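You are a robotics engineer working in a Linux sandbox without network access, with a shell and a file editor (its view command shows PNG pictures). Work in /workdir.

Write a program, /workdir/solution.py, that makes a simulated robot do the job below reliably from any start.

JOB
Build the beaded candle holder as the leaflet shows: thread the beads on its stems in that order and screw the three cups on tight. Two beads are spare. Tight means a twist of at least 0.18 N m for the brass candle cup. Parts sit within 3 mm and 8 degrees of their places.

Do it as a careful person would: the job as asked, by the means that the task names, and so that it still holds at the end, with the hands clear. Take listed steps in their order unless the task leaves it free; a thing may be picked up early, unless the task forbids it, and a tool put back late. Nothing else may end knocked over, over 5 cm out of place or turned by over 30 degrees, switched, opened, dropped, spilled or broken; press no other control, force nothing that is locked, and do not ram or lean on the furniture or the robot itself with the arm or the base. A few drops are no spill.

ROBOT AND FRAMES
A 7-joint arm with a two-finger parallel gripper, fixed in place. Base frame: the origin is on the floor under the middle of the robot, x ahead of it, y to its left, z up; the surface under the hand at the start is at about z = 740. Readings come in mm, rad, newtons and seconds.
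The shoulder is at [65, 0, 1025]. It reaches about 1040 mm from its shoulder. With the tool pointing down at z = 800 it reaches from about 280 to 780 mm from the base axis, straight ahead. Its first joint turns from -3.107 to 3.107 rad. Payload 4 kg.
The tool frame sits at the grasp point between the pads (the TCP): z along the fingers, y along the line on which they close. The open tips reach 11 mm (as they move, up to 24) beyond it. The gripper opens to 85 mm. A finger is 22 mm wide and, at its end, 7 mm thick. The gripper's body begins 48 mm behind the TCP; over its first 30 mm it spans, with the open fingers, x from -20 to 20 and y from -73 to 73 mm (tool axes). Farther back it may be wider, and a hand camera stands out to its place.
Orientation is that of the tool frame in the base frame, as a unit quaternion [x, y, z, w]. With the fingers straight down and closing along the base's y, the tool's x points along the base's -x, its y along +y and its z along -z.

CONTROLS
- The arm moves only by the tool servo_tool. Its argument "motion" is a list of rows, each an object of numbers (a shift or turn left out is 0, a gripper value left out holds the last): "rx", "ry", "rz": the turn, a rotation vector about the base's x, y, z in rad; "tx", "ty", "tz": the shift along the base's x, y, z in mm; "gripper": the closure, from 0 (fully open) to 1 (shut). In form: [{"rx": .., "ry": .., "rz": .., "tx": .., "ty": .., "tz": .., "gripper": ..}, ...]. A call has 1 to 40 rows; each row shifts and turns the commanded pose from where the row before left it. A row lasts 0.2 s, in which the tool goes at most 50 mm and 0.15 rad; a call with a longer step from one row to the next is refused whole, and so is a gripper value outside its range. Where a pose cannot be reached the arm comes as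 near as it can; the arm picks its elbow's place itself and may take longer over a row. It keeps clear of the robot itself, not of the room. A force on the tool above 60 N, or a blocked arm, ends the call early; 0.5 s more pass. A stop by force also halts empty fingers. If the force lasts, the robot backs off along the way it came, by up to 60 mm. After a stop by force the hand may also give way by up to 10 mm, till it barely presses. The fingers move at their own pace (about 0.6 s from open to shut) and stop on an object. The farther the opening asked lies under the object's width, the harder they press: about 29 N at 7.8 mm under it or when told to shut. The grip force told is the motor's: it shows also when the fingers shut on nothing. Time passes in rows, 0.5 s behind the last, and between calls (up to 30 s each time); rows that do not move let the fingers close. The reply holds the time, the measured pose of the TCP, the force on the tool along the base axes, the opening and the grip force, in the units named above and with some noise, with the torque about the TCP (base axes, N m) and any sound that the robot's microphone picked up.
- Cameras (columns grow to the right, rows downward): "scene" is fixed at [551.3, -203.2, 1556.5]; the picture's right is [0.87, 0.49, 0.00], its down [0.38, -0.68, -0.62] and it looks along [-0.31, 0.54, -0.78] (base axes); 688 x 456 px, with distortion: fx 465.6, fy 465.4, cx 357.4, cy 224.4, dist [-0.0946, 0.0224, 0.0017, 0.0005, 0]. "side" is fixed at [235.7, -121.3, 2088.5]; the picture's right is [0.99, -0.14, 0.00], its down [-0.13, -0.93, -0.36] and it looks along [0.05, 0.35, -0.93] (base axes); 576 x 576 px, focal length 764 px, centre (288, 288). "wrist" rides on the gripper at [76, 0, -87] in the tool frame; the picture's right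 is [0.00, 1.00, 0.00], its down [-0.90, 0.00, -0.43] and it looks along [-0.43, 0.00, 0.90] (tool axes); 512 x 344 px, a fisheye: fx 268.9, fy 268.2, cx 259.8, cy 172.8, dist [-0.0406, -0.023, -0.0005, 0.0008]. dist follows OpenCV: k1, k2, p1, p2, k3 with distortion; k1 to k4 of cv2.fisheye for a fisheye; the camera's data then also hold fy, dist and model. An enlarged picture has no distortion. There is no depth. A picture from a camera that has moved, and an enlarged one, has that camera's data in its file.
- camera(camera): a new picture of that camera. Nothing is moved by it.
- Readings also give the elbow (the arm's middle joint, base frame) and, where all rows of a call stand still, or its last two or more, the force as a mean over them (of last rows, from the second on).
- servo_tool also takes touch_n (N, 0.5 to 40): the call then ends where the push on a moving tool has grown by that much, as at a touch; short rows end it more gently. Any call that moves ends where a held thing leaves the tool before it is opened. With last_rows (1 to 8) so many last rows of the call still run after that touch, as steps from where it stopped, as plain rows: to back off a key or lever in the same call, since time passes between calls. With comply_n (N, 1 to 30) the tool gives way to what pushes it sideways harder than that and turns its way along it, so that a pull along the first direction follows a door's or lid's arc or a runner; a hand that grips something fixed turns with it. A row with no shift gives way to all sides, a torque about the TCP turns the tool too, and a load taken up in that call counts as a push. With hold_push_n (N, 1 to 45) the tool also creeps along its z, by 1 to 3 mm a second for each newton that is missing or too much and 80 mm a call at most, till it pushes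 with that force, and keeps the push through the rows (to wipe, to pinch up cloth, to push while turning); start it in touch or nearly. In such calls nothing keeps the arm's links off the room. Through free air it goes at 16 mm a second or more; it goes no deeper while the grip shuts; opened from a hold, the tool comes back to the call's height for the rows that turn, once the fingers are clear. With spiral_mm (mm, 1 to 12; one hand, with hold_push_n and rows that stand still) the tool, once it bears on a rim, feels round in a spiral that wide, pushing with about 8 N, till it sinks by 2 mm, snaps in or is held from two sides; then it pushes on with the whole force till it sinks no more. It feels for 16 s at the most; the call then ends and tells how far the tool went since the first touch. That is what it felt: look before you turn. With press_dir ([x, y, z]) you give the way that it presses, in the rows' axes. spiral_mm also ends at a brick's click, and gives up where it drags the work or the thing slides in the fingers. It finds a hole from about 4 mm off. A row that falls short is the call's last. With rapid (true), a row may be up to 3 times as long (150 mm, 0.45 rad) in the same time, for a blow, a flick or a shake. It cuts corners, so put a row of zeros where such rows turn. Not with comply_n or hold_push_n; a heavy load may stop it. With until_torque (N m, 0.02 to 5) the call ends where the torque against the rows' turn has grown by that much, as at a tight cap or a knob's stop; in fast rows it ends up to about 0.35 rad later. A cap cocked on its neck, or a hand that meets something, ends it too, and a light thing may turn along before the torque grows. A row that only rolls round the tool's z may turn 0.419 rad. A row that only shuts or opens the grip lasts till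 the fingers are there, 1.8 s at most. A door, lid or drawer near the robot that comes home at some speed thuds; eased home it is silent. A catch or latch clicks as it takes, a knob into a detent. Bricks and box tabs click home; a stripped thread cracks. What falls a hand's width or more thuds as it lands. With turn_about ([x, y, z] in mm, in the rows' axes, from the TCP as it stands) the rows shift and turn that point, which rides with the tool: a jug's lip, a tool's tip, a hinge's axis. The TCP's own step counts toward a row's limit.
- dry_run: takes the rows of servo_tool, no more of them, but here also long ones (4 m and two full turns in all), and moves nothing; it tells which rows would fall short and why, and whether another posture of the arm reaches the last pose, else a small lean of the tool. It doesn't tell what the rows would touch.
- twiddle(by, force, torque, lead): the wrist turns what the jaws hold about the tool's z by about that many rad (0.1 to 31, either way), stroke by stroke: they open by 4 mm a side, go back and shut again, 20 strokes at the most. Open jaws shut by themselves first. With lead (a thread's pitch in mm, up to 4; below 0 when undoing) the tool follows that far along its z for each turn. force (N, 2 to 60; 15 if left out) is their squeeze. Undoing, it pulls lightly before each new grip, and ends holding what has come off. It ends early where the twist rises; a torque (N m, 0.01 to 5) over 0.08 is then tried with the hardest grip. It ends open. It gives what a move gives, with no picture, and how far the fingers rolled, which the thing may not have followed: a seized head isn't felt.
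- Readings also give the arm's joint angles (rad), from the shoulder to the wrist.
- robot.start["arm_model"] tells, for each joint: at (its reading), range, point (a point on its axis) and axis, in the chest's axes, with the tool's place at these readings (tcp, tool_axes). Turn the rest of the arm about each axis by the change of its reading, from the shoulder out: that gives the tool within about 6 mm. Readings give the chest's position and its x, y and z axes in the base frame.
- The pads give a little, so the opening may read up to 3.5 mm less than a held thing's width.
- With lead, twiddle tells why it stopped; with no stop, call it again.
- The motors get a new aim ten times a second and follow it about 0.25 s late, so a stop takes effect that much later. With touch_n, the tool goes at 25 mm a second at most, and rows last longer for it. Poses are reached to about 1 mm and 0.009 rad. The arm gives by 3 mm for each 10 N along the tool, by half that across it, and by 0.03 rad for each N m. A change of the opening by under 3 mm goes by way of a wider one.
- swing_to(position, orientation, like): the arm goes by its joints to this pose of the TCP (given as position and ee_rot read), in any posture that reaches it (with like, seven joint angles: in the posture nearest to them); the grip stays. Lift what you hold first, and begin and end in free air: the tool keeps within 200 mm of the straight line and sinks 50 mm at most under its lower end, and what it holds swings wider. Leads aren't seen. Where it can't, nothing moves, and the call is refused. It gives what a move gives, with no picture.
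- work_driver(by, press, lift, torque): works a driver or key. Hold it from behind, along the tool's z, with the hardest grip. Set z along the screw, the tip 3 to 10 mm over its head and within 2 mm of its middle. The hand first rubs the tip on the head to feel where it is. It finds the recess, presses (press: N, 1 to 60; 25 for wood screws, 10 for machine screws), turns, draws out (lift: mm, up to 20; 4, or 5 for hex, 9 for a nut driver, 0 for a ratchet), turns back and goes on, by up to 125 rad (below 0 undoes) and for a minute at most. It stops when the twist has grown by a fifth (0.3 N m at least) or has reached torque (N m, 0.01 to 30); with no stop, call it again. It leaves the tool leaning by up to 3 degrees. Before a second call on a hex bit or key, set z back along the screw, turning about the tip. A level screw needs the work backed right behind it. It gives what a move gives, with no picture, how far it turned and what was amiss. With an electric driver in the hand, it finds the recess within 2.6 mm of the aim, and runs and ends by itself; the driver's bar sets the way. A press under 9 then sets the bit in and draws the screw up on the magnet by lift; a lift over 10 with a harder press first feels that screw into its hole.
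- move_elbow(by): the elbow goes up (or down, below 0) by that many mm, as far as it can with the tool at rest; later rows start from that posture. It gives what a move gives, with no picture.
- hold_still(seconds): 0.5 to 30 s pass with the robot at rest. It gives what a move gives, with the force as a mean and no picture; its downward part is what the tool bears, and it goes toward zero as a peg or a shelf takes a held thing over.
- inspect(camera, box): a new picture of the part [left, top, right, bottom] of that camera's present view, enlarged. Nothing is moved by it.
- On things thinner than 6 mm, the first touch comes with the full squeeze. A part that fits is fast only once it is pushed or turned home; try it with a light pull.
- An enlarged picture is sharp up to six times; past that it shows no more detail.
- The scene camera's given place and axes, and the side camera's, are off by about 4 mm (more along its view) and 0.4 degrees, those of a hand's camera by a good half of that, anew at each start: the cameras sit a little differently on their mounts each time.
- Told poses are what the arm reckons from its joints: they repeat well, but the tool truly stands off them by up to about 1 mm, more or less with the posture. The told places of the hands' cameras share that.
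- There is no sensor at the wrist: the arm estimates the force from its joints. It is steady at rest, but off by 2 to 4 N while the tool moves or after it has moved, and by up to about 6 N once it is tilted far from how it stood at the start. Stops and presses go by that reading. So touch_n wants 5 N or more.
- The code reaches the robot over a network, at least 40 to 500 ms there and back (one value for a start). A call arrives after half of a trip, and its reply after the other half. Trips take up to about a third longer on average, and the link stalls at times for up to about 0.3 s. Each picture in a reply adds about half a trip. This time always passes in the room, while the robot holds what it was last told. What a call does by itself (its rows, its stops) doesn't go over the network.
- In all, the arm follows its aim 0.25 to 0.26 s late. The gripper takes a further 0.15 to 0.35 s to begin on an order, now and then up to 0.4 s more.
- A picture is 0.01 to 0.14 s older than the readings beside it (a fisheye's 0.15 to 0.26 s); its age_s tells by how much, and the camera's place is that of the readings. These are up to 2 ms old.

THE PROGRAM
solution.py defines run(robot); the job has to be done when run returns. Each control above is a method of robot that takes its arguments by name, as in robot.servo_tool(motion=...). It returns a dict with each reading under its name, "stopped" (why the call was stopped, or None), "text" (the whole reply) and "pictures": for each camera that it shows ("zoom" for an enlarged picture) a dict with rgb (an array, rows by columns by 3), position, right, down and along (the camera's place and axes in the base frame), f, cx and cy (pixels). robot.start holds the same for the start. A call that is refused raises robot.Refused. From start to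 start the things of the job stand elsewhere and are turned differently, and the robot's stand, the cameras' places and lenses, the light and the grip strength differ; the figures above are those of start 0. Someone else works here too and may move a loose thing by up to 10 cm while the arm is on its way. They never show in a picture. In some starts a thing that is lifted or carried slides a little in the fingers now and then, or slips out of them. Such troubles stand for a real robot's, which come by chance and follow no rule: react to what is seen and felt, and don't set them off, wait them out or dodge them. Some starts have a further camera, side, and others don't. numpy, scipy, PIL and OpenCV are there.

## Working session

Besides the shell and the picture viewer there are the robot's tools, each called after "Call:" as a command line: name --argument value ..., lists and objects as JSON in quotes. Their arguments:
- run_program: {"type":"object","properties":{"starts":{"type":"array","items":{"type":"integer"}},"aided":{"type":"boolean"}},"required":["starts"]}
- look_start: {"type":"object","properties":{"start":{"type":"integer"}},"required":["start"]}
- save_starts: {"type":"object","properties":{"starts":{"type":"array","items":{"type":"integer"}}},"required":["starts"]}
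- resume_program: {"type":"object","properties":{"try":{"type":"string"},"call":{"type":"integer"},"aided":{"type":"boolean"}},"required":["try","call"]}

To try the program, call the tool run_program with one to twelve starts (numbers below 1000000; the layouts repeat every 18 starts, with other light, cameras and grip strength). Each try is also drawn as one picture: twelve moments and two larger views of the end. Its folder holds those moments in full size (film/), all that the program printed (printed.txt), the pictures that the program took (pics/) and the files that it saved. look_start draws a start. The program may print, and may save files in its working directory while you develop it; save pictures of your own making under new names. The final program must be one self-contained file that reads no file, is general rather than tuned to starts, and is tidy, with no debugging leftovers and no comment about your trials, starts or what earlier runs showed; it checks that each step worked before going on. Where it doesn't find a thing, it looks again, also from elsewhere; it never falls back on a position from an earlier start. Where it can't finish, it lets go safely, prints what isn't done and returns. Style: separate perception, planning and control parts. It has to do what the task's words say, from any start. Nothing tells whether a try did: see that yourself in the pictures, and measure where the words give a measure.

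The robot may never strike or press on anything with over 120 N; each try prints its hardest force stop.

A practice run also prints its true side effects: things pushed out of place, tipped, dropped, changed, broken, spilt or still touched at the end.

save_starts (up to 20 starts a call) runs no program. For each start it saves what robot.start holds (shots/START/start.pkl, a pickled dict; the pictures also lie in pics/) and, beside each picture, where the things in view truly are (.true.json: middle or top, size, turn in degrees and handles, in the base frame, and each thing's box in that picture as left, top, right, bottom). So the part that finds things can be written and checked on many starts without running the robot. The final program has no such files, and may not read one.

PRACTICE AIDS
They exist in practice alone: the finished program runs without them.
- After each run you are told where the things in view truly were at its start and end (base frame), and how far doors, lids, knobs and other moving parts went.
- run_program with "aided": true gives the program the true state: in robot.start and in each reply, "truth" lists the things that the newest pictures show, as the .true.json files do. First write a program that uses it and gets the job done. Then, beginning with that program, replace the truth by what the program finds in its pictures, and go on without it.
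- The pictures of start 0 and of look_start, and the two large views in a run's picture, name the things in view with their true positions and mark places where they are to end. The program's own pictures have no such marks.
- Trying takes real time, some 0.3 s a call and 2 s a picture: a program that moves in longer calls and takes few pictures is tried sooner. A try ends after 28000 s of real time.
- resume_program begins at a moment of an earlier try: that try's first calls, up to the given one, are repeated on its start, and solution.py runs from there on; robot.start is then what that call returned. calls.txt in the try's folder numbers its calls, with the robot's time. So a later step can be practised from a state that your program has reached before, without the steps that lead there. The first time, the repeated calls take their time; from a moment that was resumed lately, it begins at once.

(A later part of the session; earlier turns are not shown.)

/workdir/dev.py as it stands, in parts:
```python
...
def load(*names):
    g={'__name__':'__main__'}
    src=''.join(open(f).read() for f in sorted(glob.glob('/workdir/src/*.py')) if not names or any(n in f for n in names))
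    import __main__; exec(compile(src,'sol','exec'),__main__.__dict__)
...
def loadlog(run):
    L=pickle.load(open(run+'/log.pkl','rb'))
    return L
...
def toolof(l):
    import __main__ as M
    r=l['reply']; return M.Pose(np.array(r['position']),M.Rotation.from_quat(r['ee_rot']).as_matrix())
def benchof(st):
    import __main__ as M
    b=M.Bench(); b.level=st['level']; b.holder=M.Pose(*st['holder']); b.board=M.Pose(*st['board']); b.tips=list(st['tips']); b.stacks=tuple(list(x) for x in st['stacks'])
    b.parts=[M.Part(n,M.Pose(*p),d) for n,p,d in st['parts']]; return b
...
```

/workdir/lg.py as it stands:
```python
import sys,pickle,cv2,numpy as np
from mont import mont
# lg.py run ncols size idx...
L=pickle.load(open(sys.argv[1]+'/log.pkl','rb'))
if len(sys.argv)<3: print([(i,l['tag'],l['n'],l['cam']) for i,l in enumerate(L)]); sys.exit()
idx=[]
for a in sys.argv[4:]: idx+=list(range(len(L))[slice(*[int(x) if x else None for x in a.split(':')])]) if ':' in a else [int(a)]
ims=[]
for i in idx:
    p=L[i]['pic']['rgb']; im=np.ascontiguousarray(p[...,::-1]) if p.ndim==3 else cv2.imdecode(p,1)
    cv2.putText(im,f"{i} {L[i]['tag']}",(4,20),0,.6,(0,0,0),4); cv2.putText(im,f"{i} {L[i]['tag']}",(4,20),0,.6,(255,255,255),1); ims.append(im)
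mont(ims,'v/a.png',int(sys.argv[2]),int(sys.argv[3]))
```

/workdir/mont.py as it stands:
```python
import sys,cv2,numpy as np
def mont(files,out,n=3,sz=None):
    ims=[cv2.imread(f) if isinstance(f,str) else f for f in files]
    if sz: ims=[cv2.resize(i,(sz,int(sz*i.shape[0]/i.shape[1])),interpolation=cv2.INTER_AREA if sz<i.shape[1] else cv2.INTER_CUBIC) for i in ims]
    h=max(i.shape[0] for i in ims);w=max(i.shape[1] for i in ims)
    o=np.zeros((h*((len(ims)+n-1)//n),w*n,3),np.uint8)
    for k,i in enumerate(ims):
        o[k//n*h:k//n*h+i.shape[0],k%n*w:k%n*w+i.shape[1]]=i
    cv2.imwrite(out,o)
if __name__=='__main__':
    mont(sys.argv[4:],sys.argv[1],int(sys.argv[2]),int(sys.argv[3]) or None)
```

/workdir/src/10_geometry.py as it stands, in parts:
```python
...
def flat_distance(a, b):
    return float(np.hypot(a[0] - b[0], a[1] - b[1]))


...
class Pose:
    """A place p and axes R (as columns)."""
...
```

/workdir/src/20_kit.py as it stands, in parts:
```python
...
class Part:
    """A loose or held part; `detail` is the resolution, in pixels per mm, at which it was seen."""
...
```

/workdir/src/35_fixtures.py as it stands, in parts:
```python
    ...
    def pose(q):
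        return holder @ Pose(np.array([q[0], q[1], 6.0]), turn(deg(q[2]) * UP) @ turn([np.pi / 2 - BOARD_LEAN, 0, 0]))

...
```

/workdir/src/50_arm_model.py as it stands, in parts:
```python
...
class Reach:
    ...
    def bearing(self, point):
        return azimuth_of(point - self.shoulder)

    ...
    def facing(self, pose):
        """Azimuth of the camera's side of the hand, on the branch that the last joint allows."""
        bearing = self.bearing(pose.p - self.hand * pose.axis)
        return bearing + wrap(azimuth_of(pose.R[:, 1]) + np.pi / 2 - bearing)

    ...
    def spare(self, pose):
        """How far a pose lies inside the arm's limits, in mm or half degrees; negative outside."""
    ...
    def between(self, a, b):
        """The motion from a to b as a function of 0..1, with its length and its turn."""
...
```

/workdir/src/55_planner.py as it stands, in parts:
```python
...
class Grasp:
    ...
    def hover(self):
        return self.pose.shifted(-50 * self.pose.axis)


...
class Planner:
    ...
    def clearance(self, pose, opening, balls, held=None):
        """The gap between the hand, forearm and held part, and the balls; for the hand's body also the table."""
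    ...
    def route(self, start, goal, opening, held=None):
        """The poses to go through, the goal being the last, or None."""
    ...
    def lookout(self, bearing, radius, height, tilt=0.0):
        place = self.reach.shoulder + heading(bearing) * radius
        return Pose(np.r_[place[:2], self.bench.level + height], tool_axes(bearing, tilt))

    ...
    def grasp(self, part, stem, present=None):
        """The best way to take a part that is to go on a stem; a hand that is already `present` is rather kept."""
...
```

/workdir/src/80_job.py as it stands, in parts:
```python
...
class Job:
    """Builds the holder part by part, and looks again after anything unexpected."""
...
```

View /workdir/v/a.png

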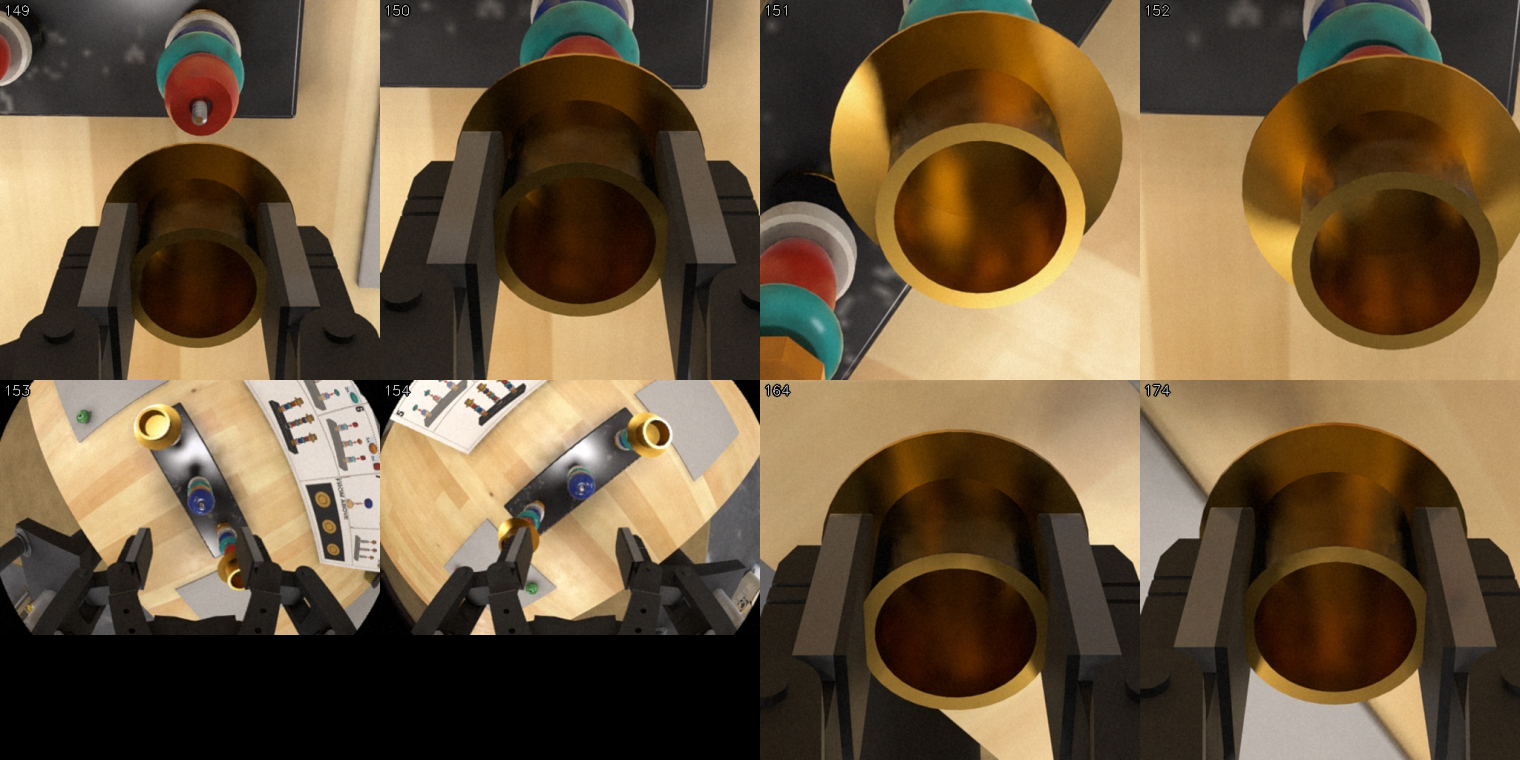

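```bash
cd /workdir && sed -n '/== blue 1/,/== cup 0/p' runs/030_start29/log.txt | cut -c1-170; sed -n '/== white 0/,/== blue 0/p' runs/030_start29/log.txt | cut -c1-170;  python3 - <<'EOF'
import pickle
L=pickle.load(open('/workdir/runs/030_start29/log.pkl','rb'))
print([(i,l['n'],l['cam'][0]) for i,l in enumerate(L) if 369<l['n']<398 or 90<l['n']<180])
EOF
```

```text
== blue 1 call 369
   elbow 28
   loose blue [335.39 346.29 753.56] tilt 1 sup 0.80 hole 0.65 share 1.00 height 2.0
   grasp cost 2.1 tilt 10 swivel 45
   grip 26.9 32.6 [1.13 0.36 0.57]
   held [ 0.48 -0.49 16.03] [ 0.18 -0.01 -0.98] moved 1.1 1deg sup 0.82 hole 0.70 share 0.92
   held [-0.08 -0.71 15.74] [ 0.18 -0.03 -0.98] moved 0.7 1deg sup 0.76 hole 0.57 share 0.91
   tip [ 0.16 -0.06 -0.00] sup 0.70 share 1.00 tilt 10 depth 31
   held [-1.05 -0.88 16.68] [-0.39 -0.04 -0.92] moved 1.4 33deg sup 0.69 hole 0.41 share 0.89
   inserted depth 32.4 of 31.0 [-0.56 -0.33] lean 33.5 [-1.7, -0.7, 1.5]
  TROUBLE the stem missed the hole of the blue part
   held [ 0.31 -0.53 15.86] [ 0.18 -0.01 -0.98] moved 1.6 33deg sup 0.73 hole 0.58 share 0.92
   held [ 0.21 -0.66 16.34] [ 0.18 -0.01 -0.98] moved 0.5 0deg sup 0.79 hole 0.69 share 0.89
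   tip [-0.02 -0.02  0.00] sup 0.72 share 1.00 tilt 10 depth 31
   held [ 0.18 -0.41 16.33] [ 0.17 -0.02 -0.98] moved 0.3 1deg sup 0.67 hole 0.29 share 0.92
   inserted depth 31.2 of 31.0 [ 0.20 -0.16] lean 0.5 [0.4, -0.6, 1.0]
   stack blue [0.25 0.36 1.87] along 1.1 sup 0.66 hole 0.45
  settled blue 1 1.8694779117992955 t 693.4
== cup 0 call 398
== white 0 call 90
   loose white [211.66 450.46 745.55] tilt 0 sup 0.80 hole 0.75 share 1.00 height 0.5
   grasp cost 0.4 tilt 0 swivel 0
   grip 29.6 33.1 [ 0.26  0.01 -0.41]
   held [-0.19 -0.89 19.91] [ 0.00 -0.00 -1.00] moved 0.9 0deg sup 0.79 hole 0.77 share 0.90
   [99 servo_tool t=173.7] stopped in row 7: the held thing left the tool; the commanded pose is now the measured one | None | [296.2, 487.0, 919.1] [-0.5, -0.2, 0.7] 0.0
  TROUBLE stopped in row 7: the held thing left the tool; the commanded pose is now the measured one
   elbow 32
  settled white 0 None t 214.2
   loose white [353.10 179.35 745.25] tilt 0 sup 0.78 hole 0.76 share 1.00 height 0.2
   grasp cost 0.9 tilt 0 swivel -0
   grip 29.6 32.9 [-0.13  0.97  0.18]
   held [-0.09 -0.76 20.79] [ 0.00  0.00 -1.00] moved 0.9 0deg sup 0.76 hole 0.79 share 0.91
   held [ 0.12 -0.64 20.55] [ 0.00  0.01 -1.00] moved 0.3 0deg sup 0.79 hole 0.77 share 0.90
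   tip [-0.07 -0.16  0.00] sup 0.65 share 1.00 tilt 0 depth 52
   held [ 0.40 -0.85 20.76] [-0.00  0.01 -1.00] moved 0.4 0deg sup 0.67 hole 0.25 share 0.91
   inserted depth 52.1 of 52.0 [-0.32  0.30] lean 0.2 [0.3, -2.3, 1.0]
   stack white [-0.31  0.08  2.36] along -0.2 sup 0.59 hole 0.07
  settled white 0 2.360308806637704 t 246.4
== white 2 call 141
   loose white [598.80 367.20 745.45] tilt 1 sup 0.78 hole 0.75 share 1.00 height 0.3
   grasp cost 2.8 tilt 9 swivel -15
   grip 30.0 32.6 [ 0.03 -0.44 -0.17]
   held [-0.45 -0.84 22.58] [ 0.17 -0.00 -0.98] moved 1.0 0deg sup 0.70 hole 0.52 share 0.92
   held [-0.15 -0.78 22.54] [ 0.17  0.00 -0.99] moved 0.3 0deg sup 0.67 hole 0.25 share 0.92
   tip [-0.17 -0.36  0.00] sup 0.69 share 1.00 tilt 10 depth 52
   held [ 0.36 -1.17 22.84] [ 0.17  0.00 -0.99] moved 0.7 0deg sup 0.68 hole 0.13 share 0.90
   inserted depth 52.0 of 52.0 [0.28 0.50] lean 0.1 [0.0, -0.3, 1.0]
   stack white [ 0.15 -0.05  2.00] along 0.2 sup 0.67 hole 0.20
  settled white 2 1.998454663921424 t 277.9
== white 1 call 159
   loose white [278.26 498.49 771.98] tilt 1 sup 0.59 hole 0.52 share 1.00 height 6.8
   grasp cost 9.6 tilt 9 swivel -60
   grip 30.0 32.4 [-0.45 -0.06  3.53]
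   held [ 2.79 -0.56 20.31] [ 0.17 -0.01 -0.99] moved 6.4 1deg sup 0.67 hole 0.72 share 0.93
   held [ 2.79 -0.87 20.91] [ 0.17 -0.01 -0.99] moved 0.7 0deg sup 0.66 hole 0.27 share 0.92
   tip [ 0.01 -0.26  0.00] sup 0.68 share 1.00 tilt 10 depth 52
   [171 servo_tool t=300.6] stopped in row 7: the force on the tool changed by as much as was asked; the commanded pose now lies on the row's line, as far along as the to
   held [ 2.89 -1.01 20.28] [ 0.17 -0.01 -0.99] moved 0.7 0deg sup 0.76 hole 0.52 share 0.91
   inserted depth 2.3 of 52.0 [0.78 0.31] lean 0.1 [0.1, -1.2, 2.0]
  TROUBLE the stem missed the hole of the white part
   held [ 3.64 -0.61 20.46] [ 0.17 -0.01 -0.99] moved 0.9 0deg sup 0.69 hole 0.39 share 0.93
   tip [-0.09 -0.13  0.00] sup 0.70 share 1.00 tilt 10 depth 52
   held [ 3.61 -0.54 20.72] [ 0.17 -0.01 -0.99] moved 0.3 0deg sup 0.63 hole 0.11 share 0.93
   inserted depth 52.0 of 52.0 [ 0.44 -0.23] lean 0.4 [0.0, -1.5, 1.2]
   stack white [-0.18 -0.15  3.17] along -0.3 sup 0.65 hole 0.20
  settled white 1 3.1737630453044736 t 320.7
== blue 0 call 184
[(36, 92, 'w'), (37, 93, 'z'), (38, 98, 'z'), (39, 104, 'w'), (40, 106, 'z'), (41, 108, 'z'), (42, 110, 'w'), (43, 112, 'w'), (44, 114, 'z'), (45, 116, 'z'), (46, 119, 'z'), (47, 121, 'z'), (48, 123, 'z'), (49, 125, 'w'), (50, 126, 'z'), (51, 131, 'z'), (52, 133, 'z'), (53, 137, 'z'), (54, 141, 'z'), (55, 143, 'w'), (56, 144, 'z'), (57, 149, 'z'), (58, 151, 'z'), (59, 155, 'z'), (60, 159, 'z'), (61, 161, 'w'), (62, 162, 'z'), (63, 167, 'z'), (64, 169, 'z'), (65, 172, 'z'), (66, 176, 'z'), (131, 372, 'w'), (132, 373, 'z'), (133, 378, 'z'), (134, 380, 'z'), (135, 384, 'z'), (136, 388, 'z'), (137, 390, 'z'), (138, 394, 'z')]
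```

```bash
cd /workdir && python3 lg.py runs/030_start29 4 380 39 42 61 62 63 134 135 138
```

```text
(no output)
```

View /workdir/v/a.png

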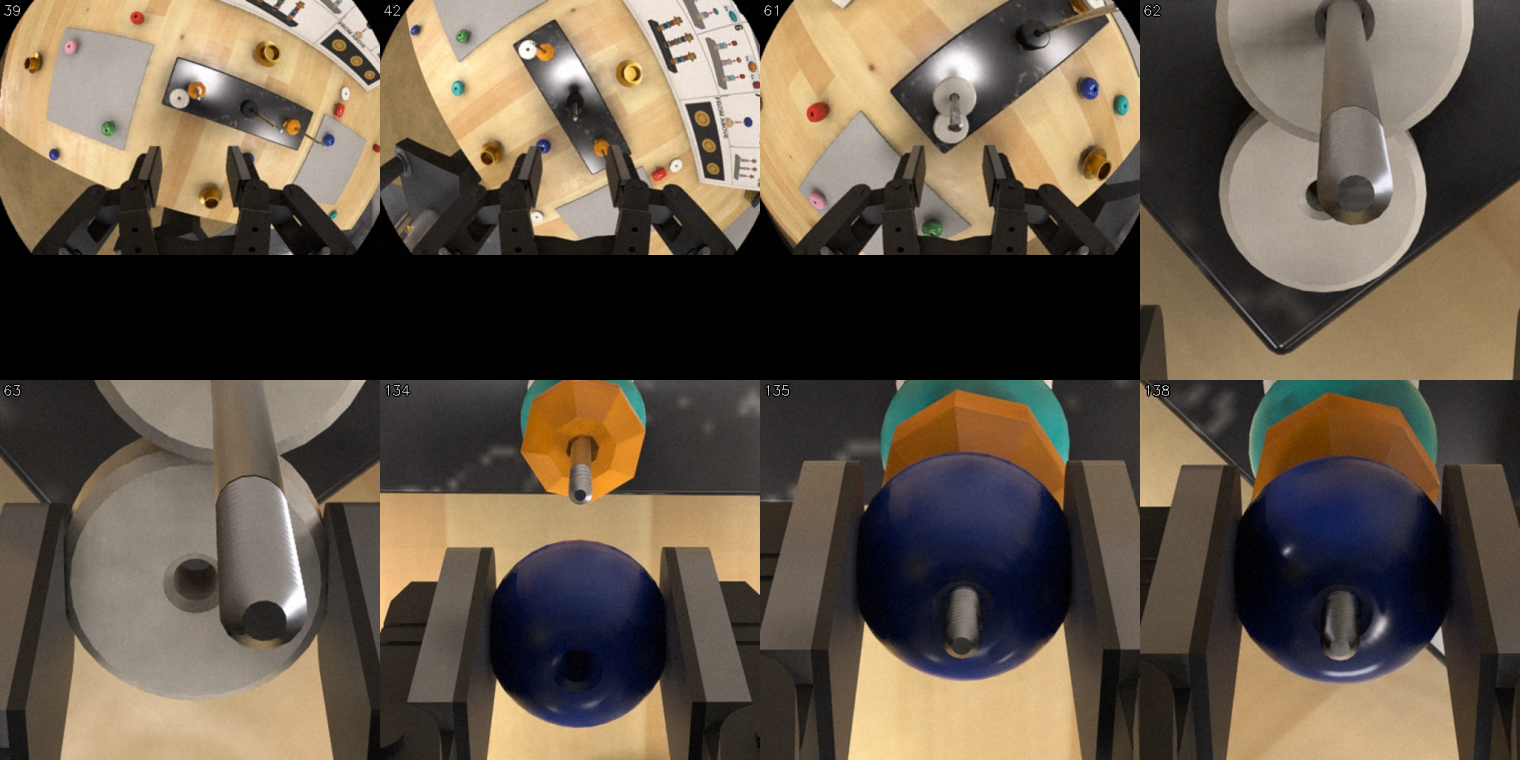

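```bash
cd /workdir && cat >> dev.py <<'EOF'
def jobof(run,n):
    import __main__ as M
    S=pickle.load(open(run+'/states.pkl','rb')); st=S[n]; start=S['start']
    class R: pass
    r=R(); r.start=start; j=M.Job(r); b=benchof(st); b.spots={tuple(p[:2]//30):p.astype(float) for p in st['spots']}; b.grey=st['grey']
    j.bench=b; j.planner.bench=b; j.arm.correction=M.Pose(*st['cor']); j.held=st['held'] and M.Part(st['held'][0],M.Pose(*st['held'][1]))
    l=[l for l in loadlog(run) if l['n']<=n][-1]; j.arm.pose=j.arm.command=toolof(l); j.arm.opening=l['reply']['opening']
    return j,l
EOF
cat > t14.py <<'EOF'
from dev import *; load()
for run,name,at,stem in (('runs/030_start29','red',[564,343],0),('runs/030_start32','blue',[124,567],1)):
    L=loadlog(run)
    for l in L:
        if l['cam']=='zoom' and flat_distance(l['reply']['position'],at)<15 and not l['state']['held']: break
    j,l=jobof(run,l['n']); part=min(j.bench.parts,key=lambda p:flat_distance(p.pose.p,at)); print(l['n'],part.name,part.pose.p,part.pose.axis)
    g=j.planner.grasp(part,stem,j.arm.pose); R=j.arm.reach
    print('cost',g.cost,'hover',g.hover.p,g.hover.axis,'spare',R.spare(g.hover),R.spare(j.arm.pose),'facing',np.degrees(R.facing(g.hover)-R.bearing(g.hover.p)))
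    balls=j.bench.balls(); print('clear',j.planner.clearance(g.hover,g.opening,balls),j.planner.clearance(j.arm.pose,g.opening,balls))
    t=time.time(); print(j.planner.route(j.arm.pose,g.hover,g.opening),time.time()-t)
    at_,_,_=R.between(j.arm.pose,g.hover); print([(round(R.spare(at_(s))),round(j.planner.clearance(at_(s),g.opening,balls))) for s in np.linspace(0,1,11)])
    for h in (250,360):
        hub=j.planner.lookout(R.bearing(g.hover.p),520,h); at_,_,_=R.between(hub,g.hover); print([(round(R.spare(at_(s))),round(j.planner.clearance(at_(s),g.opening,balls))) for s in np.linspace(0,1,11)])
EOF
python3 t14.py
```

```text
313 red [564.65 342.98 751.36] [0.67 0.73 0.08]
cost 10.264674472882298 hover [522.52 308.25 793.25] [ 0.63  0.52 -0.57] spare 39.56719044283301 93.42426265150054 facing 5.834942653885739
clear 26.641010986926286 29.892725353296985
None 0.30749058723449707
[(93, 30), (72, 28), (50, 26), (28, 25), (5, 25), (-17, 24), (-13, 25), (12, 25), (37, 26), (59, 26), (40, 27)]
[(68, 252), (90, 106), (75, 94), (51, 83), (26, 68), (0, 53), (-22, 42), (1, 38), (31, 29), (49, 26), (40, 27)]
[(30, 362), (57, 330), (84, 298), (77, 265), (49, 110), (20, 91), (-10, 68), (-10, 46), (23, 38), (49, 27), (40, 27)]
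344 blue [123.81 567.99 753.23] [-0.37 -0.86  0.35]
cost 5.757782002409574 hover [109.77 516.09 793.32] [ 0.21  0.79 -0.57] spare 7.2345049459758 83.3992083058333 facing -9.623219289098571
clear 35.019908445670325 35.0052059261423
[Pose(p=array([ 109.77,  516.09, 1080.  ]), R=array([[ 0.15,  0.97,  0.21],
       [ 0.55, -0.26,  0.79],
       [ 0.82,  0.  , -0.57]])), Pose(p=array([109.77, 516.09, 793.32]), R=array([[ 0.15,  0.97,  0.21],
       [ 0.55, -0.26,  0.79],
       [ 0.82,  0.  , -0.57]]))] 0.16043686866760254
[(83, 35), (63, 32), (43, 30), (23, 29), (4, 28), (-7, 28), (2, 28), (24, 29), (49, 31), (26, 33), (7, 35)]
[(68, 252), (91, 231), (74, 113), (49, 106), (24, 92), (-2, 86), (-18, 81), (8, 76), (39, 60), (18, 46), (7, 35)]
[(29, 362), (58, 330), (85, 298), (75, 266), (47, 234), (18, 202), (-11, 94), (-4, 85), (31, 78), (18, 54), (7, 35)]
```

```bash
cd /workdir && python3 - <<'EOF'
import pickle,numpy as np
np.set_printoptions(precision=2,suppress=True,linewidth=200,floatmode='fixed')
for run,a,b in (('030_start29',305,375),('030_start32',305,370)):
    L=pickle.load(open(f'/workdir/runs/{run}/log.pkl','rb'))
    for l in L:
        if a<l['n']<b and l['cam']=='zoom': print(l['n'],np.array(l['reply']['joint angles']),l['reply']['position'],l['reply']['elbow'][2])
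    Q=np.array([l['reply']['joint angles'] for l in L]); print(Q.min(0),Q.max(0))
S=pickle.load(open('/workdir/runs/030_start29/states.pkl','rb')); print(S['start']['arm_model']['range'])
EOF
```

```text
306 [ 1.05  0.69  0.14  1.44 -0.08  1.02 -0.12] [367.2, 438.5, 873.4] 1348.0
310 [ 1.02  0.59  0.12  1.29 -0.07  1.25  0.05] [367.6, 439.3, 966.0] 1372.9
313 [ 0.68  0.92  0.17  1.16 -0.16  1.07  0.10] [564.3, 343.6, 817.9] 1278.1
317 [ 0.33  1.08  0.25  0.81 -0.23  1.27  0.11] [712.4, 160.2, 816.7] 1220.1
322 [ 0.33  1.10  0.24  0.81 -0.22  1.25  0.10] [713.1, 161.6, 805.2] 1214.9
324 [ 1.18  0.65  0.12  1.35 -0.07  1.14 -0.28] [299.5, 489.1, 919.1] 1359.2
328 [ 1.17  0.73  0.11  1.37 -0.07  1.03 -0.27] [306.6, 497.9, 868.9] 1336.8
332 [ 1.13  0.66  0.04  1.24 -0.03  1.24  0.03] [307.0, 498.4, 945.7] 1356.8
336 [-0.00  0.96 -0.36  2.20  0.57 -0.77  0.29] [533.2, 297.8, 793.4] 1269.1
341 [ 0.05  0.94 -0.39  2.10  0.53 -0.67  0.24] [555.9, 331.1, 804.1] 1274.9
343 [ 0.23  0.90 -0.49  1.18 -0.24  1.40 -1.03] [433.3, 374.0, 922.3] 1286.9
347 [ 0.22  1.00 -0.48  1.17 -0.25  1.36 -0.97] [440.6, 370.0, 871.8] 1253.1
351 [ 0.60  0.63 -0.34  1.35  0.21  1.20 -1.21] [427.4, 379.4, 945.6] 1367.2
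354 [ 1.16  1.24 -0.57  0.70  0.69  0.83 -0.28] [268.0, 805.1, 813.6] 1167.1
359 [ 1.21  1.33 -0.58  0.47  0.65  0.94 -0.18] [274.7, 827.1, 808.1] 1128.0
361 [ 0.95  0.37 -0.25  1.91  0.71  0.59 -1.19] [342.6, 423.3, 941.8] 1416.9
365 [ 1.03  0.51 -0.13  1.95  0.90  0.43 -1.38] [359.6, 433.7, 876.5] 1392.0
369 [ 0.66  0.67 -0.56  1.27  0.35  1.30 -0.26] [367.1, 439.6, 965.7] 1358.0
373 [ 0.39  0.64 -0.56  1.97  0.39  0.53  0.51] [337.4, 334.2, 818.2] 1366.0
[-0.81  0.08 -1.64  0.46 -0.39 -0.77 -1.78] [1.77 1.33 0.66 2.20 0.90 1.71 2.42]
307 [ 1.33  0.67  0.40  1.19 -0.26  1.33  0.18] [296.9, 508.7, 966.3] 1352.0
310 [ 1.48  1.09  0.29  0.94 -0.39  0.66  0.22] [223.2, 784.5, 812.9] 1217.8
314 [ 1.77  1.24  0.61  0.76 -0.07  0.83 -0.98] [199.1, 793.8, 808.0] 1156.1
318 [ 1.23  1.19  0.24  0.80 -0.91  0.93 -1.78] [248.0, 781.5, 806.4] 1180.0
324 [ 1.69  1.29  0.58  0.62 -0.06  0.89 -0.95] [222.2, 812.1, 807.7] 1138.0
327 [ 1.28  0.92 -0.32  1.21  0.25  1.14  1.02] [131.2, 565.7, 819.5] 1281.0
330 [ 1.24  0.91 -0.41  1.26  0.35  1.09  1.33] [131.1, 565.3, 820.7] 1286.1
339 [ 1.01  0.97 -0.33  2.42  0.17 -1.09  0.38] [132.9, 511.0, 793.0] 1265.0
344 [ 1.33  0.90 -0.46  1.33  0.61  1.07 -0.51] [112.3, 569.1, 819.3] 1288.9
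348 [ 1.38  0.97 -0.33  2.41  2.75  1.25 -2.94] [110.1, 516.6, 794.0] 1265.1
353 [ 1.18  1.00 -0.61  2.28  2.62  1.20 -2.63] [119.8, 555.5, 804.5] 1254.0
356 [ 0.75  0.91 -0.54  0.95  0.07  1.53 -1.15] [297.2, 507.9, 940.4] 1285.0
360 [ 0.74  0.94 -0.53  1.02  0.09  1.42 -1.13] [304.8, 508.8, 896.3] 1273.9
364 [ 0.92  0.70 -0.44  1.16  0.28  1.33 -1.23] [296.9, 509.0, 965.4] 1348.0
367 [ 0.84  1.07 -0.58  0.92  0.53  1.28 -0.26] [382.3, 562.2, 833.8] 1230.9
[-0.08  0.09 -0.87  0.52 -0.91 -1.09 -2.94] [1.77 1.29 0.61 2.42 2.75 1.62 2.49]
[[-3.05433, 3.05433], [-2.19911, 2.19911], [-3.05433, 3.05433], [0.03491, 2.53073], [-3.05433, 3.05433], [-2.04204, 2.04204], [-3.05433, 3.05433]]
```

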